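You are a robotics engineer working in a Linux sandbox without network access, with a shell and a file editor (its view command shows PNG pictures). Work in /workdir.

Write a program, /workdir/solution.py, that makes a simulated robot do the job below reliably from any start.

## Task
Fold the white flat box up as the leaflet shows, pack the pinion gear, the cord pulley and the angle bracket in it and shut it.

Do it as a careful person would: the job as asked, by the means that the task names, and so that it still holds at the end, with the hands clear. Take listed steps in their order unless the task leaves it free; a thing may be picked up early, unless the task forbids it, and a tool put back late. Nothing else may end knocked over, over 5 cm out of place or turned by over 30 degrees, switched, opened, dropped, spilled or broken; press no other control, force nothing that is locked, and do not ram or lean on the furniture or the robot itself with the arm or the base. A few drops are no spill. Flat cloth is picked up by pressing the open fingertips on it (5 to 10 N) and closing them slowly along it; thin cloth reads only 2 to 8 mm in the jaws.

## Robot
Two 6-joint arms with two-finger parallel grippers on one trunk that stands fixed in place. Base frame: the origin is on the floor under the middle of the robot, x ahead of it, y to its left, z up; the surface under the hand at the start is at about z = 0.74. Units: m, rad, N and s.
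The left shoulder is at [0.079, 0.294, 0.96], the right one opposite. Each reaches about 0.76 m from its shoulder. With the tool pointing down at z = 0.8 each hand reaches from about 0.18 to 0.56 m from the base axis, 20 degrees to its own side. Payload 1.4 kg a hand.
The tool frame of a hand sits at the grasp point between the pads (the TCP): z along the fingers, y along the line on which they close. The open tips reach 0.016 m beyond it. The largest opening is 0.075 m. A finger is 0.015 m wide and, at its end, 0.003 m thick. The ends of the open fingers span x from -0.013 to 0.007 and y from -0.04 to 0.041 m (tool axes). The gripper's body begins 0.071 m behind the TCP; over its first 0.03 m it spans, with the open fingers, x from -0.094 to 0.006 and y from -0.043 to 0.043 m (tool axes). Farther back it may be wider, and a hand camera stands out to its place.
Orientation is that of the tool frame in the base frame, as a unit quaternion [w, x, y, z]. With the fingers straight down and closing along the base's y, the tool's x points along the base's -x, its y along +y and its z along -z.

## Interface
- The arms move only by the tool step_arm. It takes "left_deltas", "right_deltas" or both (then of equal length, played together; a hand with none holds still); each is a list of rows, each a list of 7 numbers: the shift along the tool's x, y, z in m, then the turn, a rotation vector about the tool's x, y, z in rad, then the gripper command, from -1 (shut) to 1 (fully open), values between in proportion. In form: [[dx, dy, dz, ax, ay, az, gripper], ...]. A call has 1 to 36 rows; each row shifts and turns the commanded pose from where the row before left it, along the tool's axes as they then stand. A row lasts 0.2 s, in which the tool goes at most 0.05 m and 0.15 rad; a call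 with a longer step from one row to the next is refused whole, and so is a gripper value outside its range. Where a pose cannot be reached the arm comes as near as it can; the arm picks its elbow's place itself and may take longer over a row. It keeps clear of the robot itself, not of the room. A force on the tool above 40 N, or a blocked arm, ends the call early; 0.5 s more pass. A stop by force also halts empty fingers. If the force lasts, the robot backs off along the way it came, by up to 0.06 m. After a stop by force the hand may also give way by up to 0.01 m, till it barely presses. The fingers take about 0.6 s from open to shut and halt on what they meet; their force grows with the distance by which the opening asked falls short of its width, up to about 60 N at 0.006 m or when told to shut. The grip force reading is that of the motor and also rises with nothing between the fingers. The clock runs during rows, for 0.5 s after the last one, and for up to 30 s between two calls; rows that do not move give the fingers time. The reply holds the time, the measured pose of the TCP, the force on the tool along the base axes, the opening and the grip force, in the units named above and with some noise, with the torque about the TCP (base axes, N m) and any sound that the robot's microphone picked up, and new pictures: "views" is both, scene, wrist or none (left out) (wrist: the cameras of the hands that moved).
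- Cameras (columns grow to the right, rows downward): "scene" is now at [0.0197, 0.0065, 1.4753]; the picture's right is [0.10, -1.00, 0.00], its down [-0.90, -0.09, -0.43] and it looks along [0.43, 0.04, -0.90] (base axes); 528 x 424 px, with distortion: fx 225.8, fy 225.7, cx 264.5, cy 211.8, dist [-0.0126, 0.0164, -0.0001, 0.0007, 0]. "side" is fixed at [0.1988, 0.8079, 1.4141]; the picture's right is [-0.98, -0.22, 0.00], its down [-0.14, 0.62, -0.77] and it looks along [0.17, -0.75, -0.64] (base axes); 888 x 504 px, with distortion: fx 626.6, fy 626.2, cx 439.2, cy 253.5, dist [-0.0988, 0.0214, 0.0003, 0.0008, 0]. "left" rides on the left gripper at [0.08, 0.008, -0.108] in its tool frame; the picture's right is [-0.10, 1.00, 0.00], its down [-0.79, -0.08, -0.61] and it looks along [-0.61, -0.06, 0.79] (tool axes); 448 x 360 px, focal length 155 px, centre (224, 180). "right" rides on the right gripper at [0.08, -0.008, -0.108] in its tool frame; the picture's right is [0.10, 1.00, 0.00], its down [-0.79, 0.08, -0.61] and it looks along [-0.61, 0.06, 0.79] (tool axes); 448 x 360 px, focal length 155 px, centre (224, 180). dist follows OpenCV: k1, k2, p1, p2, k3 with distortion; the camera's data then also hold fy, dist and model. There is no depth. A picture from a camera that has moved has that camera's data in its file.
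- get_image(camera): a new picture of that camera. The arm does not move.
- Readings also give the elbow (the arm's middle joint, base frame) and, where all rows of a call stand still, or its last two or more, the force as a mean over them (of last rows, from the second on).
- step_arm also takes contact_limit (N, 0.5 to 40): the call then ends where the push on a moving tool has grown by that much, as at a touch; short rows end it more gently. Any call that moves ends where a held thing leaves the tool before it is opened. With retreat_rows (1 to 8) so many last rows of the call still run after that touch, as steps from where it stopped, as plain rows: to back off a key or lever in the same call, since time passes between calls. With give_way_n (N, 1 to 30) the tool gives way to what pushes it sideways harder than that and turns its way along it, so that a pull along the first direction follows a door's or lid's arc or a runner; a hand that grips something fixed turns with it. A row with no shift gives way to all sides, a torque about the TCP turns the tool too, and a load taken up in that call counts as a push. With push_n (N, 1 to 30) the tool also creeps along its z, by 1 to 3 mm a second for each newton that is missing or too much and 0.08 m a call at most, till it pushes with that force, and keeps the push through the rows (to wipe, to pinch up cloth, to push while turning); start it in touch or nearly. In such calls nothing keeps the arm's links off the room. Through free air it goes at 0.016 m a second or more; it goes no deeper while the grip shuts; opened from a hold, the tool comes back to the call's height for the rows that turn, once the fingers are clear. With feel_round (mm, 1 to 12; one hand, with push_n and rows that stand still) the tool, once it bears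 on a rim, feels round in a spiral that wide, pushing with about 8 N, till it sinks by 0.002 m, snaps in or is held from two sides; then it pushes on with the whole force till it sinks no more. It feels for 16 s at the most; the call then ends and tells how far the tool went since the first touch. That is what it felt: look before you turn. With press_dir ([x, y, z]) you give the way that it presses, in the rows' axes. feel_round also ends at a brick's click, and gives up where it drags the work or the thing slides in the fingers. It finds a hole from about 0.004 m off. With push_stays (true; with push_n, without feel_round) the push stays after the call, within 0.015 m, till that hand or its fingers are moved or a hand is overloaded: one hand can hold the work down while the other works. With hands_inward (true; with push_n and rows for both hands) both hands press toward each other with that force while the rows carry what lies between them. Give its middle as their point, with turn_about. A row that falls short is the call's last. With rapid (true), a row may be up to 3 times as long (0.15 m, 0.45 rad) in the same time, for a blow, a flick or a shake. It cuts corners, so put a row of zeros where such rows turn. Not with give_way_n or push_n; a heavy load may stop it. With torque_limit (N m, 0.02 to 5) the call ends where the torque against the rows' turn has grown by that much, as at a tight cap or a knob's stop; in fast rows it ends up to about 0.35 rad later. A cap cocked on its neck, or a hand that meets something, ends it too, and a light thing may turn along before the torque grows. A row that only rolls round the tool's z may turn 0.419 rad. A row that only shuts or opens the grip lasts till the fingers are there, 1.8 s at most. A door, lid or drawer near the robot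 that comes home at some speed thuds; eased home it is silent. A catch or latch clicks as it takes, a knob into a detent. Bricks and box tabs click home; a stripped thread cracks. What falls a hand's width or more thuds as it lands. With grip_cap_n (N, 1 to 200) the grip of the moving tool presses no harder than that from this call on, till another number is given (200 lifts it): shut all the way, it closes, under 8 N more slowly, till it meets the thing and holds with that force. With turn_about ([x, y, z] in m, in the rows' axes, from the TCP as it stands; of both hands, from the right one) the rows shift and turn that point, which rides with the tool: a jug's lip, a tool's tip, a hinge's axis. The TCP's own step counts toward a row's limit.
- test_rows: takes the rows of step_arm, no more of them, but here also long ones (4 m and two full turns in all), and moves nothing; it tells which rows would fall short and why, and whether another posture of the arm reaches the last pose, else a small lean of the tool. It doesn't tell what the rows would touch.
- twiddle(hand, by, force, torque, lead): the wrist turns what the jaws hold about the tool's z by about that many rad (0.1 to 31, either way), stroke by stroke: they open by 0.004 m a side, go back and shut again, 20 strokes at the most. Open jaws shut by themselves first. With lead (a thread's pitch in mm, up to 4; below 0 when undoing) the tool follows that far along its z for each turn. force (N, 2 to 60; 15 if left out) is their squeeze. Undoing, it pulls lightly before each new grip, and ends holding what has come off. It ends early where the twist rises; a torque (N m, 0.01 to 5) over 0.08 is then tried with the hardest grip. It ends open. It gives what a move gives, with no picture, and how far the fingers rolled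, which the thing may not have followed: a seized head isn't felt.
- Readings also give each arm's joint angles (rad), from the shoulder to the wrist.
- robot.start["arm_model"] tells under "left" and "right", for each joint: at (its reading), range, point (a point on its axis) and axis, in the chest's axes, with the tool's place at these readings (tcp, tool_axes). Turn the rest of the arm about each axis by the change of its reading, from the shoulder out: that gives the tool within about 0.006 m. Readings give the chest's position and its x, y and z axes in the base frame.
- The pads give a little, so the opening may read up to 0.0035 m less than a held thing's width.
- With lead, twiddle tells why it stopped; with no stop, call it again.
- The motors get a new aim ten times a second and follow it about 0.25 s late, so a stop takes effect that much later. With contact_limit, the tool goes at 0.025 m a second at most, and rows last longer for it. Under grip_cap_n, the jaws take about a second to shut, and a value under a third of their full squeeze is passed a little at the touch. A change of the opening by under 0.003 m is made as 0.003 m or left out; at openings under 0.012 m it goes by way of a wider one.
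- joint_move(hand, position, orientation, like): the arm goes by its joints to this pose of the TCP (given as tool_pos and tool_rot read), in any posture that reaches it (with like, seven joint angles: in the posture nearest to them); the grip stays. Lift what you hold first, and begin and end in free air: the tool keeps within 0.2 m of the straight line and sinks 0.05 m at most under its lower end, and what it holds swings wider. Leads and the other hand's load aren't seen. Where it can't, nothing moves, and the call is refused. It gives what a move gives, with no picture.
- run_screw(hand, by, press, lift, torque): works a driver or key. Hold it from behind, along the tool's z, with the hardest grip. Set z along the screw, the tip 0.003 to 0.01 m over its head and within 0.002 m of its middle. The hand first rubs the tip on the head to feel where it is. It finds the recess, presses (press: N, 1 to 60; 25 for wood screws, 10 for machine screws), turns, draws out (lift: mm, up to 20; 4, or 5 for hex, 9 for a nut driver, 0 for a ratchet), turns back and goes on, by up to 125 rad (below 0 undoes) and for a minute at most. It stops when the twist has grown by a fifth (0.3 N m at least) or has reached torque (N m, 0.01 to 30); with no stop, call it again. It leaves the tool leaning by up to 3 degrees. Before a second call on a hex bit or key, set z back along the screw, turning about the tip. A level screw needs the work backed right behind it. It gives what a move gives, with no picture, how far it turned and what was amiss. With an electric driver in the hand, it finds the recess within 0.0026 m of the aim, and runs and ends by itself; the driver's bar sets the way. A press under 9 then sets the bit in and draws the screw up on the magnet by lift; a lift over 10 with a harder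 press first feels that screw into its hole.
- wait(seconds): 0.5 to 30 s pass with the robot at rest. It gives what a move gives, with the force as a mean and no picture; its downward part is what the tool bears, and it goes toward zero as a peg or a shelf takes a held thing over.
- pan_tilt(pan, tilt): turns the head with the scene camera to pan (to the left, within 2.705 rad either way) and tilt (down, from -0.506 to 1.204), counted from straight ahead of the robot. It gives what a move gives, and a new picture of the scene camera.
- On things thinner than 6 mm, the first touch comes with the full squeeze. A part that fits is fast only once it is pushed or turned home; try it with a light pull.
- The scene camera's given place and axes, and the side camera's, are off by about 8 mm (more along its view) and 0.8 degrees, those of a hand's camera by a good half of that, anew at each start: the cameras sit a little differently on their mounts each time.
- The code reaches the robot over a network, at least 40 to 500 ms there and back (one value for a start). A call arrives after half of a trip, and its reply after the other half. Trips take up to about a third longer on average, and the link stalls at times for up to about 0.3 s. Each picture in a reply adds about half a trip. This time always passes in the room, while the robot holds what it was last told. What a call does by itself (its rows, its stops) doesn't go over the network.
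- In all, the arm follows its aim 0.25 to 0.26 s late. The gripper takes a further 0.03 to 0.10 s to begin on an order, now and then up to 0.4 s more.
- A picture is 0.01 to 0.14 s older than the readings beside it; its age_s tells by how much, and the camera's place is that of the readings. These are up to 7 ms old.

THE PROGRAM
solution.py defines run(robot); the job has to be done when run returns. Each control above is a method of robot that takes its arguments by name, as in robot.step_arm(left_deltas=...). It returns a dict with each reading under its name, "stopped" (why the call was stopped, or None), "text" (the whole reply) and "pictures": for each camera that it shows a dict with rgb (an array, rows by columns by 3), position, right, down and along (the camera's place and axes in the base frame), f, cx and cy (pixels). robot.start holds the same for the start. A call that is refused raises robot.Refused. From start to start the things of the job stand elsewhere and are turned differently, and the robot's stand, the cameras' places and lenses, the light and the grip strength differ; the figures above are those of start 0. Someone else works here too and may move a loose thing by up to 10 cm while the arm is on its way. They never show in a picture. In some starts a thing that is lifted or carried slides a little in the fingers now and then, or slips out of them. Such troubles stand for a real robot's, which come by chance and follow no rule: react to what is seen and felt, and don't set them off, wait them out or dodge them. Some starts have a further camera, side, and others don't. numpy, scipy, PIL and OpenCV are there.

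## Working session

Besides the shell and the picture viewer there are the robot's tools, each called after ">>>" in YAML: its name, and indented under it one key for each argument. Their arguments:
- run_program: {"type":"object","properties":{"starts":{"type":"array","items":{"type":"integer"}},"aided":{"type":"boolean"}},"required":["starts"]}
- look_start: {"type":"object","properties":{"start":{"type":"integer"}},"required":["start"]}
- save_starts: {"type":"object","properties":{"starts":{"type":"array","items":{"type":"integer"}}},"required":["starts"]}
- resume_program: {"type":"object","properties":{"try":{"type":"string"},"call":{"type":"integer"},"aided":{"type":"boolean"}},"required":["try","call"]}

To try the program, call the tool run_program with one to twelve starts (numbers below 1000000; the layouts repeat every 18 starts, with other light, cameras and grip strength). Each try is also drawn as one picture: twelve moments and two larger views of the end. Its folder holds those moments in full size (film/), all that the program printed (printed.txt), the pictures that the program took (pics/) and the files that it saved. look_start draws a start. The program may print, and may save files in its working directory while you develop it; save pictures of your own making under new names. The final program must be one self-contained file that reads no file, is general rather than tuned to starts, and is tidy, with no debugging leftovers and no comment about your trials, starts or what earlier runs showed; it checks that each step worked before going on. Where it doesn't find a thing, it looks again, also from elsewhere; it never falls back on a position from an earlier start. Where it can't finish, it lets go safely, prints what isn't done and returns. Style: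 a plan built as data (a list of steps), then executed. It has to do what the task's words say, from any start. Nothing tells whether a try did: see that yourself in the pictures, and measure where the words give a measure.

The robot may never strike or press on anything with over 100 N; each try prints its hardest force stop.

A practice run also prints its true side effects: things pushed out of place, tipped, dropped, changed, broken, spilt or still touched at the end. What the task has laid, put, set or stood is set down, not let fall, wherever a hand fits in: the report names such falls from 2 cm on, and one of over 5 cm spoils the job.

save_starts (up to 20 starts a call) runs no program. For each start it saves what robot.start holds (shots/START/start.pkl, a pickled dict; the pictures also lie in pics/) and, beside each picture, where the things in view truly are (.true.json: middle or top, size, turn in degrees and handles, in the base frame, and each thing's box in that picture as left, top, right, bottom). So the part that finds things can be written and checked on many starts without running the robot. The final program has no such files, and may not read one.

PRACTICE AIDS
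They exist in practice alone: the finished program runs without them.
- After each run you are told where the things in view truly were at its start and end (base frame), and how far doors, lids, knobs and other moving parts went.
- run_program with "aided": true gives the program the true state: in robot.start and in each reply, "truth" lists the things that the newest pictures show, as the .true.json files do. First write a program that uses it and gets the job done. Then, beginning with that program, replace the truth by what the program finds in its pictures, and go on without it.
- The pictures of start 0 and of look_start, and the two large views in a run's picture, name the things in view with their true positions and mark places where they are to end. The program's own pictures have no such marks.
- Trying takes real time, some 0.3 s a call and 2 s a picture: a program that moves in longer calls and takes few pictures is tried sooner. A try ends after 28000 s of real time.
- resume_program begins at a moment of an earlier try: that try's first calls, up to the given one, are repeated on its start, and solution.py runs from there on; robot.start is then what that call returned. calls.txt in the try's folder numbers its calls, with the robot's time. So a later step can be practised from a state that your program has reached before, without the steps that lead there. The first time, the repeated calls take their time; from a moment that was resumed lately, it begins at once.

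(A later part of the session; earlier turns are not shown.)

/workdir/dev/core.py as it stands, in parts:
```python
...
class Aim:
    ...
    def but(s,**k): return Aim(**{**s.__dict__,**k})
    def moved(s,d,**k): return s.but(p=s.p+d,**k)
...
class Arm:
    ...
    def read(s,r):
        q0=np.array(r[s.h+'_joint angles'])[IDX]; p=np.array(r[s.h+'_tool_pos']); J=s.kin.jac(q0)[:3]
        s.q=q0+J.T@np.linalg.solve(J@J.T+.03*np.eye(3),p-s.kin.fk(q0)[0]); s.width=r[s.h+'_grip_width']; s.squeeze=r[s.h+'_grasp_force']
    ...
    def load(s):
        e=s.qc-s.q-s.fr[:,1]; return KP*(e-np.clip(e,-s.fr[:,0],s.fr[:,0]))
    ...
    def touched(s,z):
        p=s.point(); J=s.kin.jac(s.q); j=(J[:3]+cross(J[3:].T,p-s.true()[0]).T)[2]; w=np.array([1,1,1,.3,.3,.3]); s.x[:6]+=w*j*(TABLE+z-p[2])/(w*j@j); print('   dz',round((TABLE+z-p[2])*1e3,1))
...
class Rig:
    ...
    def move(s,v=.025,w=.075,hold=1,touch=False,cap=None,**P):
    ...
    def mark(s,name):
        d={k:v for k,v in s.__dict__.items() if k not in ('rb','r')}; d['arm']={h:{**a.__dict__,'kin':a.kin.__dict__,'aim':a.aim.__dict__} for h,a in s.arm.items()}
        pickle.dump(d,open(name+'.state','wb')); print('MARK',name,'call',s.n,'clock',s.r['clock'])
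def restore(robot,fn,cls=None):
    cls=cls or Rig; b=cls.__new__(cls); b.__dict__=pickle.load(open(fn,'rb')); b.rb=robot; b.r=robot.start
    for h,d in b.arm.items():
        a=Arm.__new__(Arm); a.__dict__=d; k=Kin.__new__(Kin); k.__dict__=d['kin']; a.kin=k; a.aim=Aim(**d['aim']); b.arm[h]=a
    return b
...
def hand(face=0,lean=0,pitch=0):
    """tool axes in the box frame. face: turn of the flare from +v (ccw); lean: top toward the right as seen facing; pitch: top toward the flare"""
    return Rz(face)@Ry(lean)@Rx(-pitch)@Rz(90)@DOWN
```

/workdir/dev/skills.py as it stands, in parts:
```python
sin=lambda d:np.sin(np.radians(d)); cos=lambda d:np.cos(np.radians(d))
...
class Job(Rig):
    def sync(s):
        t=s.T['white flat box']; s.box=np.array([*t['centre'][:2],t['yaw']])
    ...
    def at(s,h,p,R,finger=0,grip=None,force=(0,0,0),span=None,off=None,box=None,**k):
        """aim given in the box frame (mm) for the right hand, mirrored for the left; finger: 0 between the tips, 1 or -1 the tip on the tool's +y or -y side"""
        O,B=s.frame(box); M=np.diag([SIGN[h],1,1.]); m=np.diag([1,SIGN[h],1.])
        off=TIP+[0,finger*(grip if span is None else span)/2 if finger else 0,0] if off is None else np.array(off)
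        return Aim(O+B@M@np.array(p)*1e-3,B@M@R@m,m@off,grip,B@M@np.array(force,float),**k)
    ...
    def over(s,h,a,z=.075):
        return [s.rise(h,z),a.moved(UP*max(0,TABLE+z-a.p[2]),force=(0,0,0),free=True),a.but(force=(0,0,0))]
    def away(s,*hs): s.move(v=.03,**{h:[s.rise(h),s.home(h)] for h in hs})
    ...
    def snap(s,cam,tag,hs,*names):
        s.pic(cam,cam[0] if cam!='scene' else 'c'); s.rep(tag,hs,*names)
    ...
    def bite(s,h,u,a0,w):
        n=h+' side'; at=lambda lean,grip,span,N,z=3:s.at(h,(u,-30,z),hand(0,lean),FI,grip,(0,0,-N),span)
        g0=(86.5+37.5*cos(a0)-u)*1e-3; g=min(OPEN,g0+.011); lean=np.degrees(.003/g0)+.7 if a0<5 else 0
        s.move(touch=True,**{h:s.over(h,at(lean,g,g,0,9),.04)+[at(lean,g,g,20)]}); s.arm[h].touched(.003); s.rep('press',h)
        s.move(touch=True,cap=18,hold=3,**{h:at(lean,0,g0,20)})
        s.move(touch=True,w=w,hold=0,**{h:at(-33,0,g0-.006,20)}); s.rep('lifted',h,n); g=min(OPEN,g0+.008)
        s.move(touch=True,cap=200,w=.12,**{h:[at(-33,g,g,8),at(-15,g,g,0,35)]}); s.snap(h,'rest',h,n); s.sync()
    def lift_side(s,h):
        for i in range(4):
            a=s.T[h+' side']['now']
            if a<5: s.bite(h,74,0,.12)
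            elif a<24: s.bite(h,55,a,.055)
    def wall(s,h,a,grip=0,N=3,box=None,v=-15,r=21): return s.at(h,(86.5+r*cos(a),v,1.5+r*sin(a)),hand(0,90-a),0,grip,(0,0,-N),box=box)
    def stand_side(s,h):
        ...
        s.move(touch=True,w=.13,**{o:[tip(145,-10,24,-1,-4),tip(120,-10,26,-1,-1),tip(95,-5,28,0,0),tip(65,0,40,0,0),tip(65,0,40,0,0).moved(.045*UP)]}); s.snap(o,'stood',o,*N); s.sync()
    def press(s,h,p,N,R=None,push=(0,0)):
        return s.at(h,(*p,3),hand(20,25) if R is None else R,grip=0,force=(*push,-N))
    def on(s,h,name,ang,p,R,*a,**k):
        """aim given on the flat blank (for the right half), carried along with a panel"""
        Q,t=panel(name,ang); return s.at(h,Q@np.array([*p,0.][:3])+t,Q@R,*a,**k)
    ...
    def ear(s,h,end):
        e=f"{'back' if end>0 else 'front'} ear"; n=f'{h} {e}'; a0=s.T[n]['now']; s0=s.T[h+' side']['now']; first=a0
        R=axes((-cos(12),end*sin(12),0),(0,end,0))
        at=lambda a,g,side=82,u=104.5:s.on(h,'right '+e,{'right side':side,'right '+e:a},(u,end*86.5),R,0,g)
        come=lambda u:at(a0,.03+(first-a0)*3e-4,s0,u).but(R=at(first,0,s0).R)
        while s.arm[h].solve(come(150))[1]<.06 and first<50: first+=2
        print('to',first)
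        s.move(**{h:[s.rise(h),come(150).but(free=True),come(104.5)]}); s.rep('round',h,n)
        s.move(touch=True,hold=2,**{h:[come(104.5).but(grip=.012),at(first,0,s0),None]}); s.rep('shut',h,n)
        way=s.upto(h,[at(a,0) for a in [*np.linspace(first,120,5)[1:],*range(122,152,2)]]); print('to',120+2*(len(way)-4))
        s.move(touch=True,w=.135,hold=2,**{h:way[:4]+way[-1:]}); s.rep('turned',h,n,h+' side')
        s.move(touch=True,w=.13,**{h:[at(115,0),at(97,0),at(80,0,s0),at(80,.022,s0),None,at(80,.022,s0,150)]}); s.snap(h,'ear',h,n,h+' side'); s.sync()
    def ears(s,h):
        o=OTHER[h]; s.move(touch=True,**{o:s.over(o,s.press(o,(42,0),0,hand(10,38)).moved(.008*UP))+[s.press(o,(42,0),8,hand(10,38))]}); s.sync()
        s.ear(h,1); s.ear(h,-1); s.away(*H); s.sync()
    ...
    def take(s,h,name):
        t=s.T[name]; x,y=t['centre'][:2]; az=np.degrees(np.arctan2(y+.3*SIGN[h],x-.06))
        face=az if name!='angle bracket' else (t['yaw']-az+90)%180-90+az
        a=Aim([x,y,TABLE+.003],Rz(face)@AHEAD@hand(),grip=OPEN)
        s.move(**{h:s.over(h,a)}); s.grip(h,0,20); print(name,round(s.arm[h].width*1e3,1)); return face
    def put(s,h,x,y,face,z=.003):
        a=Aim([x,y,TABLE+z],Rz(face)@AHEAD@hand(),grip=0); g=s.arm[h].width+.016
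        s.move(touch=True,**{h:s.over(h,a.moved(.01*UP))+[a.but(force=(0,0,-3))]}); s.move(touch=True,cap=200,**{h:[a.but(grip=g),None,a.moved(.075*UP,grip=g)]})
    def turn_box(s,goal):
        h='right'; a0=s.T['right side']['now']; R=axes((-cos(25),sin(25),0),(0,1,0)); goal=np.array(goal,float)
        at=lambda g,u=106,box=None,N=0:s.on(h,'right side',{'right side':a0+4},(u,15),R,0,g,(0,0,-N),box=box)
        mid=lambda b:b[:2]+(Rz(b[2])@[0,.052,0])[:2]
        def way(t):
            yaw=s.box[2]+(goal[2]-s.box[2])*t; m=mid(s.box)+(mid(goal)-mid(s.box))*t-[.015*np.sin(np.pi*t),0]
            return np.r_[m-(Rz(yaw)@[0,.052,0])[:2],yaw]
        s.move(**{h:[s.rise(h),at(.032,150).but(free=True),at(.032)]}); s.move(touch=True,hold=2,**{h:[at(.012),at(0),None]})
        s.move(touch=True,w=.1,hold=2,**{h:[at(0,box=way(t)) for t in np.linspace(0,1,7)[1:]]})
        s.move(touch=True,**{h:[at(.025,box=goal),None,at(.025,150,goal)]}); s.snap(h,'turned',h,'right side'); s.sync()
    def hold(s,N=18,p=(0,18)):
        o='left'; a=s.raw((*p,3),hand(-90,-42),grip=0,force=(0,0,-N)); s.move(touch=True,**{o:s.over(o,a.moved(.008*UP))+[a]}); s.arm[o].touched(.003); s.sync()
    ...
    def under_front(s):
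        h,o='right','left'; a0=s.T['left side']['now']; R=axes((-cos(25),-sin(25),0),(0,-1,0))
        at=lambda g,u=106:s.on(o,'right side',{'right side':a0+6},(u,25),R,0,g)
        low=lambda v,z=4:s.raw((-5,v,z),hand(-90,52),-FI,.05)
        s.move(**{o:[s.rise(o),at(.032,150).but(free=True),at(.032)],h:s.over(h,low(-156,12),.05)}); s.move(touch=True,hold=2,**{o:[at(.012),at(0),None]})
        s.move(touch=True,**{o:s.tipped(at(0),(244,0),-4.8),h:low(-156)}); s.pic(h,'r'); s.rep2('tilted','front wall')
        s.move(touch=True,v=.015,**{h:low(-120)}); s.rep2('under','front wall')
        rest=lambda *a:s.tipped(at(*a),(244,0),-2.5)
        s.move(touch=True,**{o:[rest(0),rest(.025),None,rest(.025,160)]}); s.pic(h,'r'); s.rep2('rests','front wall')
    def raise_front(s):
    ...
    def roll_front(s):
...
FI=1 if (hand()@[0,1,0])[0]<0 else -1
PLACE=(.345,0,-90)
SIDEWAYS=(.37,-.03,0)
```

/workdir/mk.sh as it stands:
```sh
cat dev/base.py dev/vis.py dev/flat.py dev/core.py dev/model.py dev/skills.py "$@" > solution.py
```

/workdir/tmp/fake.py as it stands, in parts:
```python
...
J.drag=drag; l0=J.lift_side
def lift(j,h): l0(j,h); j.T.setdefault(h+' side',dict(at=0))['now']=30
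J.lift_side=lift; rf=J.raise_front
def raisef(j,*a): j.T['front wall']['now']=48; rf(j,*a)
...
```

```bash
cd /workdir && python3 - <<'E'
s=open('dev/skills.py').read()
a=s.index("    def wall(s"); b=s.index("    def press(s")
s=s[:a]+'''    def stand_side(s,h,top=163):
        o=OTHER[h]; n=h+' side'; N=(n,h+' front ear'); a0=s.T[n]['now']; R=hand(10,38)
        def arc(a,f,gap=0):
            p=max(38,min(a,78)); w=np.array([cos(a),0,sin(a)]); t=np.array([-sin(a),0,cos(a)]); x=np.array([cos(min(a,78) if a>38 else 38),0,sin(p)]) if a<78 else w
            return s.at(h,np.array([86.5,0,1.4])+37.5*w-1.5*t-9*x+[gap,0,0],hand(0,90-p),-FI,.028,f*t)
        s.move(touch=True,**{o:s.over(o,s.press(o,(-5,0),0,R).moved(.008*UP))+[s.press(o,(-5,0),18,R)],h:s.over(h,arc(a0,0,18),.04)}); s.arm[o].touched(.003); s.snap(h,'ready',h,*N); s.sync()
        held=s.arm[o].aim; lean=lambda a:held.but(force=held.force-.45*a.force*[1,1,0],free=False)
        for way in ([arc(a0,0,2),arc(a0+8,2.5),arc(max(a0+15,42),4.6)],[arc(60,5.4),arc(78,5.5),arc(95,5.5)],[arc(a,5.6) for a in (112,130)],[arc(146,5.8),arc(top,6)]):
            s.move(touch=True,v=.012,**{h:way,o:[lean(a) for a in way]}); s.snap(h,'push',h,*N)
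        way=[arc(140,3),arc(115,1),arc(90,0),arc(72,0)]
        s.move(touch=True,**{h:way+[way[-1].moved(.04*UP)],o:[lean(a) for a in way]}); s.snap(h,'stood',h,*N); s.away(*H); s.sync()
'''+s[b:]
s=s.replace("elif a<24: s.bite(h,55,a,.055)","elif a<13: s.bite(h,55,a,.055)")
open('dev/skills.py','w').write(s)
E
grep -n "MARK\|rest\|lifted" runs/020_start5/printed.txt | head -30; cat > tmp/e2.py <<'E'
def run(robot):
    s=restore(robot,'/workdir/runs/020_start5/placed.state',Job); s.sync()
    for h,n,x,y in (('left','pinion gear',.33,.37),):
        f=s.take(h,n); s.put(h,x,y,f); s.away(h)
    for h in ('right','left'):
        s.lift_side(h); s.stand_side(h)
        if s.T[h+' side']['now']<LEAST: return
    s.mark('sides')
    for h in ('right','left'): s.ears(h)
    s.snap('scene','ears',(),'left side','right side'); s.mark('ears'); s.sync()
    s.turn_box(SIDEWAYS); s.away('right'); s.mark('side')
    s.under_front(); s.hold(); s.mark('under'); s.raise_front(); s.mark('raised')
    s.roll_front(); s.away('right'); s.away('left'); s.snap('scene','front',(),'left side','right side'); s.mark('front')
LEAST=79
E
sed -i "s/^J.lift_side=lift; /ss=J.stand_side\ndef stand(j,h): ss(j,h); j.T[h+' side']['now']=87\nJ.stand_side=stand; J.lift_side=lift; /; s/\['now'\]=30/['now']=15/" tmp/fake.py
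sh mk.sh tmp/e2.py && python3 tmp/fake.py 5 | tail -20
```

```text
3:MARK cal call 20 clock 27.5
9:MARK placed call 25 clock 37.5
12: 28 lifted r[ 79.2 -33.3   3.1] F[ -2.3   1.2 -15.9] w32.8 g15 right side=37 box[343  -5 741] -82 t0
13: 30 rest r[ 73.6 -29.6  35. ] F[-0.1  0.1  1. ] w57.6 g0 right side=14 box[342  -1 742] -83 t0
16: 33 lifted r[ 60.2 -34.2  -1.1] F[ -1.3   0.6 -16.7] w40.3 g4 right side=56 box[343   3 741] -84 t0
17: 35 rest r[ 54.7 -27.1  36.9] F[-0.4 -0.  -0.5] w74.5 g0 right side=29 box[344   7 742] -84 t0
20: 38 rest r[ 96.3 -20.2  21.3] F[0.3 0.  1.6] w40.0 g0 right side=48 box[347   9 742] -88 t0
24:MARK right call 44 clock 79.8
27: 47 lifted l[ 80.7 -32.1   3.7] F[ -1.6   0.6 -18. ] w37.1 g4 left side=43 box[353  -4 741] -90 t0
28: 49 rest l[ 73.1 -29.4  35. ] F[-0.1  0.1  0.6] w58.0 g0 left side=18 box[353  -6 742] -89 t0
31: 52 lifted l[ 61.  -32.   -1.2] F[ -1.1   0.4 -18.1] w38.9 g4 left side=60 box[356 -14 741] -88 t0
32: 54 rest l[ 55.2 -28.9  35.9] F[-0.3  0.1  0.7] w74.9 g0 left side=34 box[356 -18 742] -88 t0
35: 57 rest l[110.2 -19.5  19.7] F[-0.3 -0.1 -0.2] w39.6 g0 left side=48 box[350 -14 742] -91 t0
39:MARK left call 63 clock 121.6
41:MARK sides call 65 clock 125.3
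55:MARK ears call 86 clock 177.7
to 0.1
to 136
tight at call 100 hands/platform/table [48. 80. 22.] ear 389
tight at call 101 hands/platform/table [39. 80. 22.] ear 390
to 34.0
tight at call 103 hands/platform/table [69. 23. 22.] ear 386
tight at call 104 hands/platform/table [114.  23.  22.] ear 387
to 150
tight at call 105 hands/platform/table [70. 28. 22.] ear 389
to 0.0
to 150
tight at call 112 hands/platform/table [ 48. 112.  22.] ear 389
tight at call 113 hands/platform/table [ 39. 112.  22.] ear 390
to 8.0
tight at call 115 hands/platform/table [67.  0. 22.] ear 386
tight at call 116 hands/platform/table [120.   0.  22.] ear 387
to 150
tight at call 117 hands/platform/table [70.  0. 22.] ear 389
tight at call 118 hands/platform/table [62. 12. 22.] ear 390
fake ok 260 s
```

```bash
cd /workdir && python3 - <<'E'
s=open('dev/skills.py').read()
s=s.replace("s0=s.T[h+' side']['now']; first=a0","s1=s.T[h+' side']['now']; s0=min(s1,77); first=a0")
s=s.replace("come=lambda u:at(a0,.03+(first-a0)*3e-4,s0,u).but(R=at(first,0,s0).R)","come=lambda u:at(a0,.03+(first-a0)*3e-4,s1,104.5).but(R=at(first,0,s0).R).moved(UP*(u-104.5)*1e-3)")
s=s.replace("at=lambda a,g,side=82,u=104.5","at=lambda a,g,side=80,u=104.5")
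s=s.replace("[.015*np.sin(np.pi*t),0]","[.015*np.sin(np.pi*t)*abs(goal[2]-s.box[2])/90,0]")
s=s.replace("s.on(h,'right side',{'right side':a0+4},(u,15)","s.on(h,'right side',{'right side':min(a0,85)},(u,15)").replace("{'right side':a0+6},(u,25)","{'right side':min(a0,85)},(u,25)")
open('dev/skills.py','w').write(s)
E
sed -i "s/^    s.mark('sides')/    s.turn_box(PLACE); s.away('right'); s.mark('sides')/" tmp/e2.py
sh mk.sh tmp/e2.py && python3 tmp/fake.py 5 | tail -20
```

```text
tight at call 90 hands/platform/table [29. 70. 24.] stand_side 365
tight at call 92 hands/platform/table [18. 72. 24.] stand_side 365
tight at call 94 hands/platform/table [25. 65. 24.] stand_side 367
to 0.1
to 144
to 26.0
tight at call 109 hands/platform/table [93. 12. 22.] ear 386
tight at call 110 hands/platform/table [135.  12.  22.] ear 387
to 150
tight at call 111 hands/platform/table [74. 16. 22.] ear 389
tight at call 112 hands/platform/table [74. 34. 22.] ear 390
to 0.0
to 146
to 24.0
tight at call 121 hands/platform/table [93. 12. 22.] ear 386
tight at call 122 hands/platform/table [135.  12.  22.] ear 387
to 150
tight at call 123 hands/platform/table [74. 15. 22.] ear 389
tight at call 124 hands/platform/table [74. 34. 22.] ear 390
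fake ok 272 s
```

```bash
cd /workdir && python3 - <<'E'
s=open('dev/skills.py').read()
s=s.replace("p=max(38,min(a,78)); w=np.array([cos(a),0,sin(a)]); t=np.array([-sin(a),0,cos(a)]); x=np.array([cos(min(a,78) if a>38 else 38),0,sin(p)]) if a<78 else w","p=max(38,min(a,64)); w=np.array([cos(a),0,sin(a)]); t=np.array([-sin(a),0,cos(a)]); x=np.array([cos(max(a,38)),0,sin(max(a,38))])")
s=s.replace("s.press(o,(-5,0),0,R)","s.press(o,(18,0),0,R)").replace("s.press(o,(-5,0),18,R)","s.press(o,(18,0),20,R)").replace("PLACE=(.345,0,-90)","PLACE=(.352,0,-90)")
open('dev/skills.py','w').write(s)
E
sh mk.sh tmp/e2.py && python3 tmp/fake.py 5 | tail -30
```

```text
to 0.1
to 144
to 26.0
tight at call 109 hands/platform/table [93. 19. 22.] ear 386
tight at call 110 hands/platform/table [135.  19.  22.] ear 387
to 150
tight at call 111 hands/platform/table [74. 23. 22.] ear 389
to 0.0
to 144
to 26.0
tight at call 121 hands/platform/table [93. 19. 22.] ear 386
tight at call 122 hands/platform/table [135.  19.  22.] ear 387
to 150
tight at call 123 hands/platform/table [74. 23. 22.] ear 389
fake ok 271 s
```

>>> resume_program:
  try: "020_start5"
  call: 25
  aided: true

```text
start 5: the program ran to its end; ended at 78 s after 23 calls; force stops 0; side effects: none; picture: runs/028_start5/film.png
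truly, at the start (base frame, m): white flat box middle [0.326, -0.022, 0.741], turned -68.0 degrees; pinion gear middle [0.318, 0.199, 0.751], turned 121.0 degrees; white flat box inside top [0.327, -0.022, 0.743], turned -68.0 degrees; cord pulley middle [0.202, -0.224, 0.75], turned 76.0 degrees; angle bracket middle [0.3, -0.235, 0.751], turned 76.0 degrees; white flat box left side middle [0.286, 0.075, 0.741], turned to 0.0 degrees (shut 90.0, open 0.0); white flat box left back ear middle [0.361, 0.105, 0.741], turned to 0.0 degrees (shut 90.0, open 0.0); white flat box right front ear middle [0.289, -0.15, 0.741], turned to 0.0 degrees (shut 90.0, open 0.0); white flat box back wall middle [0.401, 0.008, 0.741], turned to -0.0 degrees (shut 90.0, open 0.0); white flat box left front ear middle [0.21, 0.044, 0.741], turned to 0.0 degrees (shut 90.0, open 0.0); white flat box left lid wing middle [0.438, 0.126, 0.741], turned to 0.0 degrees (shut 90.0, open 0.0); white flat box right side middle [0.365, -0.12, 0.741], turned to 0.0 degrees (shut 90.0, open 0.0); white flat box lid middle [0.472, 0.037, 0.741], turned to -0.0 degrees (shut 90.0, open 0.0); white flat box front wall middle [0.25, -0.053, 0.741], turned to -0.0 degrees (shut 90.0, open 0.0); white flat box wall top middle [0.23, -0.061, 0.741], turned to -0.0 degrees (shut 90.0, open 0.0); white flat box right back ear middle [0.44, -0.089, 0.741], turned to 0.0 degrees (shut 90.0, open 0.0)
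truly, at the end (base frame, m): white flat box middle [0.34, 0.001, 0.742], turned -83.0 degrees; pinion gear middle [0.332, 0.37, 0.751], turned 121.0 degrees; white flat box inside top [0.342, 0.001, 0.743], turned -83.0 degrees; cord pulley middle [0.202, -0.224, 0.75], turned 76.0 degrees; angle bracket middle [0.3, -0.235, 0.751], turned 76.0 degrees; white flat box right front ear middle [0.27, -0.1, 0.759], turned to -1.0 degrees (shut 90.0, open 0.0); white flat box right side middle [0.352, -0.09, 0.759], turned to 74.5 degrees (shut 90.0, open 0.0); white flat box left side middle [0.327, 0.105, 0.742], turned to 0.0 degrees (shut 90.0, open 0.0); white flat box left front ear middle [0.246, 0.095, 0.742], turned to 0.0 degrees (shut 90.0, open 0.0); white flat box left back ear middle [0.407, 0.115, 0.742], turned to 0.0 degrees (shut 90.0, open 0.0); white flat box right back ear middle [0.431, -0.08, 0.759], turned to -0.9 degrees (shut 90.0, open 0.0); white flat box left lid wing middle [0.487, 0.115, 0.742], turned to 0.0 degrees (shut 90.0, open 0.0); white flat box front wall middle [0.26, -0.009, 0.742], turned to 0.2 degrees (shut 90.0, open 0.0); white flat box wall top middle [0.238, -0.012, 0.742], turned to -0.0 degrees (shut 90.0, open 0.0); white flat box inner wall middle [0.217, -0.015, 0.742], turned to -0.0 degrees (shut 90.0, open 0.0); white flat box right lid wing middle [0.511, -0.074, 0.742], turned to 0.0 degrees (shut 90.0, open 0.0)
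truly, parts that move: white flat box left side turns from 90 (shut) to 0 (open) degrees: 0 at the start, 0 to 0 on the way, 0 at the end; white flat box left back ear turns from 90 (shut) to 0 (open) degrees: 0 at the start, 0 to 0 on the way, 0 at the end; white flat box right front ear turns from 90 (shut) to 0 (open) degrees: 0 at the start, -12.8 to 0 on the way, -1 at the end; white flat box back wall turns from 90 (shut) to 0 (open) degrees: -0 at the start, -0 to -0 on the way, 0 at the end; white flat box left front ear turns from 90 (shut) to 0 (open) degrees: 0 at the start, 0 to 0 on the way, 0 at the end; white flat box left lid wing turns from 90 (shut) to 0 (open) degrees: 0 at the start, 0 to 0 on the way, 0 at the end; white flat box right side turns from 90 (shut) to 0 (open) degrees: 0 at the start, 0 to 140.7 on the way, 74.5 at the end; white flat box lid turns from 90 (shut) to 0 (open) degrees: -0 at the start, -0 to -0 on the way, 0 at the end
pinion gear 40.0
   dz -0.0
 31 press r[ 76.4 -33.    3. ] F[ -0.5   0.2 -22. ] w60.8 g0 box[342  -5 742] -82 t0
 33 lifted r[ 76.5 -33.1   1.3] F[ -1.6   1.  -16.3] w28.8 g0 right side=16 box[343  -5 742] -82 t0
 35 rest r[ 73.6 -28.2  36.4] F[-0.2 -0.1  0.3] w58.0 g0 right side=16 box[343  -4 742] -83 t0
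   dz -1.5
 37 ready r[134.7   0.7   3.7] F[0.1 0.6 0.7] w28.1 g0 right side=16 right front ear=0 box[343  -4 741] -83 t0
 39 push r[108.8  -0.7  22. ] F[-4.7 -0.7  0.4] w28.4 g3 right side=44 right front ear=0 box[343  -4 741] -83 t0
 41 push r[79.5 -1.4 32.4] F[-5.2  0.5 -2.8] w28.1 g2 right side=102 right front ear=0 box[343  -4 741] -83 t0
 43 push r[64.5 -1.3 25.8] F[-4.2  0.4 -5.6] w28.1 g0 right side=133 right front ear=-0 box[343  -4 741] -83 t0
 45 push r[61.3 -2.2 22.3] F[ -5.4   1.  -14.4] w27.7 g0 right side=141 right front ear=-13 box[343  -4 741] -83 t0
 47 stood r[96.5  2.3 70.8] F[0.3 0.1 1.3] w28.1 g0 right side=74 right front ear=-1 box[343  -4 741] -83 t0
```

```bash
cd /workdir && cat runs/021_start5/printed.txt | cut -c1-190 | head -40; cat runs/022_start5/printed.txt | cut -c1-190 | head -12; grep -h "stood\|over" runs/020_start*/printed.txt runs/019*/printed.txt runs/018*/printed.txt runs/017*/printed.txt| cut -c1-170
```

```text
to -0.9
 67 round r[93.4 86.1 18. ] F[-0.9  0.5 -3.1] w29.9 g0 right back ear=-1 box[352   1 741] -90 t0
 68 shut r[93.1 86.5 17.4] F[-1.   0.5 -3. ] w2.2 g54 right back ear=-1 box[352   1 741] -90 t0
to 144
 69 turned r[71.5 39.9 21.6] F[ 0.7 -0.2  1.3] w2.2 g54 right back ear=144 right side=82 box[353   0 741] -90 t0
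 71 ear r[79.9 65.5 67.2] F[ 0.7 -0.5  3.4] w22.0 g0 right back ear=74 right side=74 box[353   0 741] -90 t0
to 31.1
 72 round r[ 92.  -87.5  17.8] F[-1.3  0.6 -5. ] w40.7 g0 right front ear=-1 box[353   0 741] -90 t0
 73 shut r[ 75.  -79.7  23.8] F[-0.4  0.  -3.8] w2.2 g53 right front ear=31 box[354  -2 742] -89 t0
to 150
 74 turned r[ 76.3 -37.1  21.6] F[-0.3  0.7 -2.3] w2.2 g54 right front ear=149 right side=81 box[352  -2 742] -91 t0
 76 ear r[ 78.1 -62.8  70. ] F[ 0.6 -0.4  2.3] w22.0 g0 right front ear=77 right side=74 box[352  -2 741] -91 t0
to -0.9
 79 round l[95.3 83.8 16.9] F[-0.8  0.2 -2.7] w29.9 g0 left back ear=-1 box[352  -2 741] -90 t0
 80 shut l[92.6 83.1 16.2] F[-0.1  0.2 -0.8] w2.2 g54 left back ear=-2 box[352  -2 741] -90 t0
to 146
 81 turned l[76.  37.6 20.3] F[ 0.2 -0.1  0.7] w2.2 g53 left back ear=146 left side=83 box[351  -3 742] -90 t0
 83 ear l[80.5 62.7 68. ] F[ 1.6 -0.6  5.5] w22.0 g0 left back ear=76 left side=73 box[351  -3 741] -90 t0
to 31.1
 84 round l[ 94.  -86.9  18.9] F[-1.   0.2 -4.4] w40.0 g0 left front ear=-1 box[351  -3 741] -90 t0
 85 shut l[ 80.1 -81.4  21.4] F[ 0.2 -0.4  0.9] w2.2 g53 left front ear=31 box[352  -3 742] -90 t0
to 150
 86 turned l[ 77.3 -38.5  19.6] F[0.4 0.3 1.2] w2.2 g54 left front ear=149 left side=82 box[350  -4 741] -89 t0
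 88 ear l[ 78.3 -64.3  70.8] F[ 0.6 -0.2  2.4] w22.0 g0 left front ear=77 left side=74 box[351  -4 741] -89 t0
 90 ears left side=74 right side=74 box[350  -4 742] -89 t0
MARK ears call 90 clock 197.1
   dz -0.9
   !! 92 ["right hand out of reach, approached as far as the arm can: row 14 (row 14: the arm would meet the robot's body; short by 0.003 m and 0.017 rad)"]
   dz -45.8
 92 down l[27.  12.1  3. ] F[ -0.5  -0.  -18.7] w0.0 g40 r[  60.9 -168.5    6.1] F[ -2.    2.1 -31.9] w60.1 g0 box[350  -4 741] -89 t0
   !! 93 ['right hand out of reach, approached as far as the arm can: row 3 (row 3: the arm would meet the other arm; short by 0.008 m and 0.017 rad)']
 93 edge l[26.1 13.8  2.9] F[ -0.   -3.3 -17.4] w0.0 g41 r[  13.4 -126.1   41.3] F[ -6.5  11.4 -29.3] w60.1 g0 front wall=0 wall top=-0 inner wall=-0 box[350  -4 741] -89 t0
   !! 94 ['right hand out of reach, approached as far as the arm can: row 1 (row 1: the arm would meet the other arm; short by 0.018 m and 0.017 rad)']
 94 lift l[26.3 13.8  2.8] F[ -0.   -3.2 -17.3] w0.0 g41 r[  13.3 -124.7   38.2] F[ 2.2  6.1 -0.7] w60.1 g0 front wall=0 wall top=-0 inner wall=-0 box[350  -4 741] -89 t0
   !! 95 ['right hand out of reach, approached as far as the arm can: row 1 (row 1: the arm would meet the other arm; short by 0.008 m and 0.017 rad)']
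 95 up l[26.3 13.8  2.8] F[ -0.   -3.2 -17.3] w0.0 g41 r[  16.  -126.1   37. ] F[ 8.4 11.2 13.5] w60.1 g0 front wall=0 wall top=-0 inner wall=-0 box[350  -4 741] -89 t0
 96 up l[26.3 13.8  2.8] F[ -0.   -3.2 -17.3] w0.0 g41 r[  16.  -126.1   37. ] F[ 8.4 11.2 13.5] w60.1 g0 front wall=0 wall top=-0 inner wall=-0 box[350  -4 741] -89 t0
   !! 97 ["right hand out of reach, approached as far as the arm can: row 5 (row 5: the arm would meet the robot's body; short by 0.005 m and 0.0 rad)"]
 98 rest l[27.8 14.2  2.9] F[ -0.4   0.1 -18.3] w0.0 g41 r[  14.6 -181.8   33.8] F[10.8  8.1 38.7] w60.1 g0 front wall=0 wall top=-0 inner wall=-0 box[350  -4 741] -89 t0
MARK raised call 98 clock 209.3
pinion gear 40.0
angle bracket 42.1
105 turned r[ 11.3 118.7  62.5] F[ 0.9 -0.2  2.2] w24.8 g0 right side=74 box[371 -32 742] 0 t0
MARK side call 106 clock 238.9
   dz -1.6
   dz 0.9
108 down l[-8 22  3] F[  0  -1 -18] w0.0 g41 r[  -7 -149    0] F[ 0  1 -9] w40.3 g0 box[373 -32 741] 0 t0
109 edge l[-8 22  3] F[  1  -2 -15] w0.0 g41 r[  -7 -140    0] F[ 0  8 -3] w41.0 g4 fw=0 wt=-0 iw=-0 box[373 -32 741] 0 t0
110 lift l[-8 22  3] F[  1  -2 -15] w0.0 g41 r[ -5 -98  54] F[0 0 1] w40.3 g0 fw=0 wt=-0 iw=0 box[373 -32 741] 0 t0
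111 up l[-8 22  3] F[  1  -2 -16] w0.0 g41 r[ -3 -45  72] F[ 0  1 -2] w40.3 g0 fw=0 wt=-0 iw=0 box[373 -32 741] 0 t0
112 up l[-8 22  3] F[  1  -2 -16] w0.0 g41 r[ -3 -45  72] F[ 0  1 -2] w40.3 g0 fw=0 wt=-0 iw=0 box[373 -32 741] 0 t0
114 rest l[-8 22  3] F[  1   0 -17] w0.0 g42 r[  -7 -129   85] F[ 0 -1  2] w40.3 g0 fw=0 wt=-0 iw=0 box[373 -32 741] 0 t0
 42 over l[-77.7 -15.6  19.6] F[-1.   0.1 -2.7] w2.9 g54 right side=142 box[352  -2 741] -90 t0
 44 stood l[-93.6 -17.7  65.3] F[ 0.3 -0.2  0.7] w40.0 g0 right side=74 right front ear=-1 box[352  -4 742] -90 t0
 61 over r[-84.3 -13.   17.7] F[-0.4 -0.4 -2.5] w2.5 g54 left side=141 box[353   1 741] -90 t0
 63 stood r[-97.1 -22.4  60.4] F[0.4 0.1 2.1] w40.0 g0 left side=73 left front ear=-1 box[352   1 742] -90 t0
 45 over l[-74.8 -16.3  15.6] F[ 0.2  0.  -0.8] w2.7 g52 right side=142 box[350  -1 741] -90 t0
 47 stood l[-89.7 -23.6  65.7] F[0.6 0.3 1.7] w39.9 g0 right side=74 right front ear=-1 box[350  -1 742] -89 t0
 69 over r[-81.3 -24.9  10.7] F[-0.5 -0.2 -1. ] w0.0 g39 left side=31 box[361 -57 742] -82 t0
 71 stood r[-93.7 -21.5  64.4] F[-0.1 -0.2  2. ] w39.9 g0 left side=34 left front ear=1 box[363 -59 742] -82 t0
 43 over l[-86.8 -16.2  23.9] F[-1.6  0.4 -4.6] w2.2 g60 right side=140 box[347 -11 742] -90 t0
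 45 stood l[-96.  -23.1  55.3] F[0.3 1.2 4.6] w40.0 g0 right side=74 right front ear=-1 box[345  -8 742] -92 t0
 62 over r[-94.6 -11.3  21.7] F[-0.7  0.1 -4. ] w2.2 g60 left side=140 box[348   8 741] -90 t0
 64 stood r[-105.3  -20.    59.2] F[0.9 0.8 5.3] w40.0 g0 left side=74 left front ear=-1 box[346   7 742] -90 t0
MARK stood call 78 clock 180.0
```

```bash
cd /workdir && python3 - <<'E'
import pickle,glob
for r in ('021','022','023','024','025'):
    for fn in sorted(glob.glob(f'runs/{r}_start5/*.pkl')):
        d=pickle.load(open(fn,'rb')); T=d['T']
        print(fn[5:],[(k.replace('right ','R').replace('left ','L'),T[k]['now']) for k in ('right side','left side','right front ear','right back ear','front wall') if T[k]['at']==d['n']])
E
grep -rn "146\|=83\|=82" runs/01[5-9]*/printed.txt | grep side | cut -c1-220 | head
```

```text
021_start5/071_r.pkl [('Rside', 73.6), ('Lside', 73.3), ('Rback ear', 74.4), ('front wall', 0.1)]
021_start5/076_r.pkl [('Rside', 73.7), ('Lside', 72.5), ('Rfront ear', 77.1), ('Rback ear', 74.3), ('front wall', 0.1)]
021_start5/083_l.pkl [('Rside', 80.3), ('Lside', 73.4), ('Rfront ear', 77.1), ('Rback ear', 66.3), ('front wall', 0.1)]
021_start5/088_l.pkl [('Rside', 80.5), ('Lside', 73.5), ('Rfront ear', 77.1), ('Rback ear', 64.2), ('front wall', 0.1)]
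021_start5/090_c.pkl [('Rside', 73.8), ('Lside', 73.5), ('Rfront ear', 77.1), ('Rback ear', 64.1), ('front wall', 0.1)]
021_start5/096_l.pkl [('Rside', 73.7), ('Lside', 73.5), ('Rfront ear', 77.1), ('Rback ear', 64.1), ('front wall', 0.1)]
021_start5/098_r.pkl [('Rside', 73.7), ('Lside', 73.5), ('Rfront ear', 77.1), ('Rback ear', 64.1), ('front wall', 0.1)]
021_start5/102_l.pkl [('Rside', 73.7), ('Lside', 73.5), ('Rfront ear', 77.1), ('Rback ear', 64.1), ('front wall', 0.1)]
021_start5/104_l.pkl [('Rside', 73.7), ('Lside', 73.5), ('Rfront ear', 77.1), ('Rback ear', 64.1), ('front wall', 0.1)]
021_start5/106_l.pkl [('Rside', 73.7), ('Lside', 73.5), ('Rfront ear', 77.1), ('Rback ear', 64.1), ('front wall', 0.1)]
021_start5/108_l.pkl [('Rside', 73.7), ('Lside', 73.5), ('Rfront ear', 77.1), ('Rback ear', 64.1), ('front wall', 0.1)]
021_start5/110_l.pkl [('Rside', 73.7), ('Lside', 73.5), ('Rfront ear', 77.1), ('Rback ear', 64.1), ('front wall', 0.1)]
021_start5/112_l.pkl [('Rside', 73.7), ('Lside', 73.5), ('Rfront ear', 77.1), ('Rback ear', 64.1), ('front wall', 0.1)]
021_start5/114_l.pkl [('Rside', 73.7), ('Lside', 73.5), ('Rfront ear', 77.1), ('Rback ear', 64.1), ('front wall', 0.1)]
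021_start5/116_l.pkl [('Rside', 73.7), ('Lside', 73.5), ('Rfront ear', 77.1), ('Rback ear', 64.1), ('front wall', 0.1)]
021_start5/118_r.pkl [('Rside', 73.7), ('Lside', 73.5), ('Rfront ear', 77.1), ('Rback ear', 64.1), ('front wall', 0.1)]
021_start5/121_c.pkl [('Rside', 73.7), ('Lside', 73.5), ('Rfront ear', 77.1), ('Rback ear', 64.1), ('front wall', 0.1)]
022_start5/105_r.pkl [('Rside', 73.8), ('Rfront ear', 77.1), ('Rback ear', 64.1), ('front wall', 0.0)]
022_start5/112_l.pkl [('Rside', 81.1), ('Lside', 73.4), ('Rfront ear', 77.1), ('Rback ear', 60.4), ('front wall', 0.4)]
022_start5/114_r.pkl [('Rside', 81.1), ('Lside', 73.4), ('Rfront ear', 77.1), ('Rback ear', 60.4), ('front wall', 0.4)]
022_start5/118_l.pkl [('Rside', 73.8), ('Lside', 73.4), ('Rfront ear', 77.0), ('Rback ear', 60.0), ('front wall', 0.3)]
022_start5/120_l.pkl [('Rside', 73.8), ('Lside', 73.4), ('Rfront ear', 77.0), ('Rback ear', 60.0), ('front wall', 0.3)]
022_start5/122_l.pkl [('Rside', 73.9), ('Lside', 73.4), ('Rfront ear', 77.0), ('Rback ear', 59.7), ('front wall', 0.3)]
022_start5/124_l.pkl [('Rside', 73.6), ('Lside', 73.4), ('Rfront ear', 77.0), ('Rback ear', 58.5), ('front wall', 0.3)]
022_start5/126_l.pkl [('Rside', 73.6), ('Lside', 73.4), ('Rfront ear', 77.0), ('Rback ear', 58.4), ('front wall', 0.3)]
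022_start5/128_l.pkl [('Rside', 73.6), ('Lside', 73.4), ('Rfront ear', 77.0), ('Rback ear', 58.3), ('front wall', 0.3)]
022_start5/130_l.pkl [('Rside', 73.6), ('Lside', 73.4), ('Rfront ear', 77.0), ('Rback ear', 58.3), ('front wall', 0.3)]
022_start5/132_l.pkl [('Rside', 73.6), ('Lside', 73.4), ('Rfront ear', 76.9), ('Rback ear', 58.3), ('front wall', 0.1)]
022_start5/134_r.pkl [('Rside', 73.7), ('Lside', 73.4), ('Rfront ear', 76.9), ('Rback ear', 58.9), ('front wall', 0.1)]
022_start5/137_c.pkl [('Lside', 73.4), ('Rfront ear', 76.9), ('front wall', 0.1)]
023_start5/110_r.pkl [('Lside', 76.4), ('Rfront ear', 77.1), ('Rback ear', 64.1), ('front wall', 0.0)]
023_start5/113_r.pkl [('Rside', 73.7), ('Lside', 73.5), ('Rfront ear', 77.0), ('front wall', 0.4)]
023_start5/117_l.pkl [('Rside', 74.8), ('Lside', 70.9), ('Rfront ear', 106.4), ('Rback ear', 61.4), ('front wall', 94.4)]
023_start5/119_r.pkl [('Rside', 75.1), ('Lside', 70.8), ('Rfront ear', 77.1), ('Rback ear', 61.0), ('front wall', 47.2)]
023_start5/123_l.pkl [('Rside', 75.6), ('Lside', 69.6), ('Rfront ear', 121.5), ('Rback ear', 60.1), ('front wall', 96.3)]
023_start5/125_l.pkl [('Rside', 75.7), ('Lside', 68.3), ('Rfront ear', 134.7), ('Rback ear', 60.0), ('front wall', 98.2)]
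023_start5/127_l.pkl [('Rside', 75.7), ('Lside', 69.6), ('Rfront ear', 138.4), ('Rback ear', 59.9), ('front wall', 98.9)]
023_start5/129_l.pkl [('Rside', 75.8), ('Lside', 71.6), ('Rfront ear', 141.8), ('Rback ear', 59.7), ('front wall', 99.3)]
023_start5/131_l.pkl [('Rside', 75.8), ('Lside', 73.8), ('Rfront ear', 140.5), ('Rback ear', 59.6), ('front wall', 99.1)]
023_start5/133_l.pkl [('Rside', 75.9), ('Lside', 74.7), ('Rfront ear', 139.9), ('Rback ear', 59.4), ('front wall', 99.0)]
023_start5/135_l.pkl [('Rside', 76.0), ('Lside', 74.6), ('Rfront ear', 142.3), ('Rback ear', 59.3), ('front wall', 99.3)]
023_start5/137_l.pkl [('Rside', 76.0), ('Lside', 75.5), ('Rfront ear', 141.0), ('Rback ear', 59.2), ('front wall', 99.0)]
023_start5/139_r.pkl [('Rside', 76.2), ('Lside', 71.8), ('Rfront ear', 81.3), ('Rback ear', 59.0), ('front wall', 61.7)]
023_start5/142_c.pkl [('Rfront ear', 81.2), ('front wall', 57.0)]
024_start5/117_l.pkl [('Rside', 74.5), ('Lside', 70.9), ('Rfront ear', 105.9), ('Rback ear', 62.0), ('front wall', 94.3)]
024_start5/122_l.pkl [('Rfront ear', 77.1), ('Rback ear', 59.7), ('front wall', -0.0)]
024_start5/124_r.pkl [('Rback ear', 59.7), ('front wall', 26.8)]
024_start5/127_l.pkl [('Rfront ear', 77.5), ('Rback ear', 59.7), ('front wall', 59.7)]
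024_start5/129_l.pkl [('Rfront ear', 77.1), ('Rback ear', 59.7), ('front wall', 6.5)]
024_start5/131_l.pkl [('Rfront ear', 77.1), ('Rback ear', 59.7), ('front wall', 15.5)]
024_start5/133_l.pkl [('Rfront ear', 77.1), ('Rback ear', 59.7), ('front wall', 19.1)]
024_start5/135_l.pkl [('Rfront ear', 77.1), ('Rback ear', 59.7), ('front wall', 21.3)]
024_start5/137_l.pkl [('Rfront ear', 77.1), ('Rback ear', 59.7), ('front wall', 33.8)]
024_start5/139_l.pkl [('Rfront ear', 77.1), ('Rback ear', 59.7), ('front wall', 34.6)]
024_start5/141_r.pkl [('Rfront ear', 77.1), ('Rback ear', 59.7), ('front wall', 41.3)]
024_start5/144_c.pkl [('Rfront ear', 77.0), ('front wall', 26.7)]
025_start5/128_l.pkl [('Rside', 80.4), ('Lside', 69.4), ('Rfront ear', 89.2), ('Rback ear', 56.1), ('front wall', 88.7)]
025_start5/130_l.pkl [('Rside', 80.4), ('Lside', 69.4), ('Rfront ear', 90.2), ('Rback ear', 56.2), ('front wall', 90.7)]
025_start5/132_l.pkl [('Rside', 80.4), ('Lside', 69.6), ('Rfront ear', 89.5), ('Rback ear', 56.2), ('front wall', 89.8)]
025_start5/134_l.pkl [('Rside', 80.4), ('Lside', 70.3), ('Rfront ear', 89.4), ('Rback ear', 56.1), ('front wall', 89.7)]
025_start5/136_l.pkl [('Rside', 80.4), ('Lside', 71.7), ('Rfront ear', 89.4), ('Rback ear', 56.2), ('front wall', 89.7)]
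025_start5/138_l.pkl [('Rside', 80.4), ('Lside', 73.1), ('Rfront ear', 90.4), ('Rback ear', 56.4), ('front wall', 90.7)]
025_start5/140_l.pkl [('Rside', 80.3), ('Lside', 74.3), ('Rfront ear', 90.7), ('Rback ear', 56.6), ('front wall', 90.8)]
025_start5/142_l.pkl [('Rside', 80.3), ('Lside', 76.7), ('Rfront ear', 90.7), ('Rback ear', 56.6), ('front wall', 90.8)]
025_start5/144_r.pkl [('Rside', 80.3), ('Lside', 73.5), ('Rfront ear', 78.9), ('Rback ear', 56.6), ('front wall', 50.9)]
025_start5/147_c.pkl [('Rfront ear', 77.2), ('front wall', 50.7)]
runs/019_start7/printed.txt:21: 76 153 l[-67.2 -18.8   8.7] F[ 2.3 -0.  -0.8] w3.6 g52 right side=146 box[364  29 741] -83 t0
runs/019_start7/printed.txt:23: 77 open l[-86.8 -17.   22.6] F[ 0.3 -0.9 -2.9] w39.6 g0 right side=83 box[365  31 742] -84 t0
```

```bash
cd /workdir && cat runs/019_start7/printed.txt | cut -c1-190; tail -22 runs/019_start7/solution.py | cut -c1-260; cat runs/019_start7/calls.txt | tail -25 | cut -c1-120
```

```text
      torque about hinge [-1.83 -2.12 -0.43] reading [0.11, -0.02, 0.01] lean -18.6
 57 90 r[87.7 -1.6 21.1] F[-0.1  0.4 -3.1] w2.0 g52 right side=90 box[369   5 742] -84 t0
      torque about hinge [ 1.85  1.04 -0.13] reading [0.02, -0.15, -0.06] lean -0.3
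 58 60 r[97.3 -3.  18.4] F[ 0.1  0.3 -4. ] w2.0 g52 right side=59 box[368   4 742] -84 t0
      torque about hinge [-0.45  0.41  0.25] reading [0.07, 0.18, -0.01] lean 30.1
 59 110 r[79.3  0.6 21.1] F[-0.9  0.6 -0.3] w2.0 g52 right side=108 box[371   5 742] -85 t0
      torque about hinge [-3.9  -3.55 -0.75] reading [0.1, -0.18, 0.05] lean -18.8
 60 wait r[79.1  1.1 20.8] F[-0.7  0.3 -1. ] w2.0 g53 right side=108 box[371   5 741] -85 t0
      torque about hinge [-3.18 -2.96 -0.64] reading [0.09, -0.07, -0.06] lean -19.1
 61 open r[88.4 -0.1 23.5] F[-0.1  0.2 -0.3] w39.4 g0 right side=64 box[369  12 742] -84 t0
 62 shut r[91.9 -0.1 22.6] F[ 0.3  0.4 -3. ] w2.0 g52 right side=69 box[369  15 742] -84 t0
 63 124 r[74.8  3.4 23. ] F[-1.1  0.2 -1.4] w2.0 g52 right side=117 box[369  14 741] -84 t0
      torque about hinge [-5.25 -5.48 -1.96] reading [0.05, 0.22, 0.05] lean -27.4
MARK p124 call 63 clock 141.8
 64 open r[89.2  0.4 22.5] F[-0.4  0.  -1.4] w40.1 g0 right side=66 box[368  20 742] -84 t0
 70 shut l[-84.3 -18.   26.6] F[-0.4  0.2 -1.7] w2.0 g52 right side=91 box[368  22 742] -84 t0
MARK far call 70 clock 157.3
 72 140 l[-68.8 -17.2  14.4] F[ 0.6 -0.3 -2.2] w2.0 g52 right side=139 box[368  22 742] -84 t0
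      torque about hinge [-0.16 -1.35 -0.03] reading [0.16, 0.18, -0.04] lean -49.2
 73 open l[-85.2 -18.2  21. ] F[ 0.3 -0.7 -1.4] w39.8 g0 right side=76 box[369  24 742] -84 t0
 76 153 l[-67.2 -18.8   8.7] F[ 2.3 -0.  -0.8] w3.6 g52 right side=146 box[364  29 741] -83 t0
      torque about hinge [-0.21 -2.56  0.06] reading [0.82, -0.27, 0.42] lean -61.6
 77 open l[-86.8 -17.   22.6] F[ 0.3 -0.9 -2.9] w39.6 g0 right side=83 box[365  31 742] -84 t0
MARK stood call 78 clock 180.0
    s=restore(robot,'/workdir/runs/018_start7/up.state',Job); h='right'; n='right side'; A=s.arm[h]; s.sync()
    def tq():
        A=s.arm[h]; w=np.linalg.solve(A.kin.jac(A.q).T,KP*(A.qc-A.q-A.fr[:,1])); O,B=s.frame(); hp=O+B@[.0865,0,.0015]
        print('      torque about hinge',np.round(B.T@(w[3:]+np.cross(A.true()[0]-hp,w[:3])),2),'reading',s.r[h+'_wrist_torque'],'lean',round(np.degrees(np.arcsin(-(B.T@A.true()[1][:,2])[0])),1))
    g=lambda a,grip=0,N=4,r=21,v=0:s.at(h,(86.5+r*cos(a),v,1.5+r*sin(a)),hand(0,90-a),0,grip,(0,0,-N))
    tq()
    s.move(touch=True,**{h:[g(a) for a in (100,90)]}); s.rep('90',h,n); tq()
    s.move(touch=True,**{h:[g(a) for a in (75,60)]}); s.rep('60',h,n); tq()
    s.move(touch=True,**{h:[g(a) for a in (75,90,100,110)]}); s.rep('110',h,n); tq()
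    r=s.rb.wait(seconds=20); s.note(r); s.r=r; A.read(r); s.rep('wait',h,n); tq()
    s.move(touch=True,hold=3,**{h:[g(95,.003),g(85,.04,0)]}); s.rep('open',h,n); s.sync()
    s.move(touch=True,hold=3,**{h:[g(70,.03,0),g(70,0,2)]}); s.rep('shut',h,n); s.sync()
    s.move(touch=True,**{h:[g(a) for a in (85,100,110,119)]}); s.rep('124',h,n); tq(); s.mark('p124')
    s.move(touch=True,hold=3,**{h:[g(110),g(95,.003),g(85,.04,0)]}); s.rep('open',h,n); s.sync(); s.away(h)
    h='left'; g=lambda a,grip=0,N=4,r=21,v=0,p=0:s.at('right',(86.5+r*cos(a),-20,1.5+r*sin(a)),hand(0,90-a,p),0,grip,(0,0,-N))
    s.move(**{h:s.over(h,g(92,.04,0))}); s.settle(h)
    s.move(touch=True,hold=3,**{h:g(92,0,2)}); s.rep('shut',h,n); s.sync(); s.mark('far')
    s.move(touch=True,**{h:[g(a) for a in (105,120,130,140)]}); s.snap(h,'140',h,n); tq()
    s.move(touch=True,hold=3,**{h:[g(120),g(100),g(92,.04,0)]}); s.rep('open',h,n); s.sync()
    s.move(touch=True,hold=3,**{h:g(92,0,2)}); s.sync()
    s.move(touch=True,**{h:[g(a) for a in (105,120,130,140,153)]}); s.snap(h,'153',h,n); tq()
    s.move(touch=True,hold=3,**{h:[g(135),g(120),g(100),g(92,.04,0)]}); s.rep('open',h,n); s.sync(); s.away(h); s.mark('stood')
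54 100.4 s step_arm
55 100.6 s get_image
56 103.7 s step_arm
57 105.8 s step_arm
58 108.4 s step_arm
59 112.2 s step_arm
60 132.9 s wait
61 135.7 s step_arm
62 138.0 s step_arm
63 141.8 s step_arm
64 145.1 s step_arm
65 148.1 s step_arm
66 152.2 s step_arm
67 153.3 s step_arm
68 154.5 s step_arm
69 155.7 s step_arm
70 157.3 s step_arm
71 161.0 s step_arm
72 161.3 s get_image
73 165.2 s step_arm
74 166.8 s step_arm
75 171.4 s step_arm
76 171.6 s get_image
77 176.3 s step_arm
78 180.0 s step_arm
```

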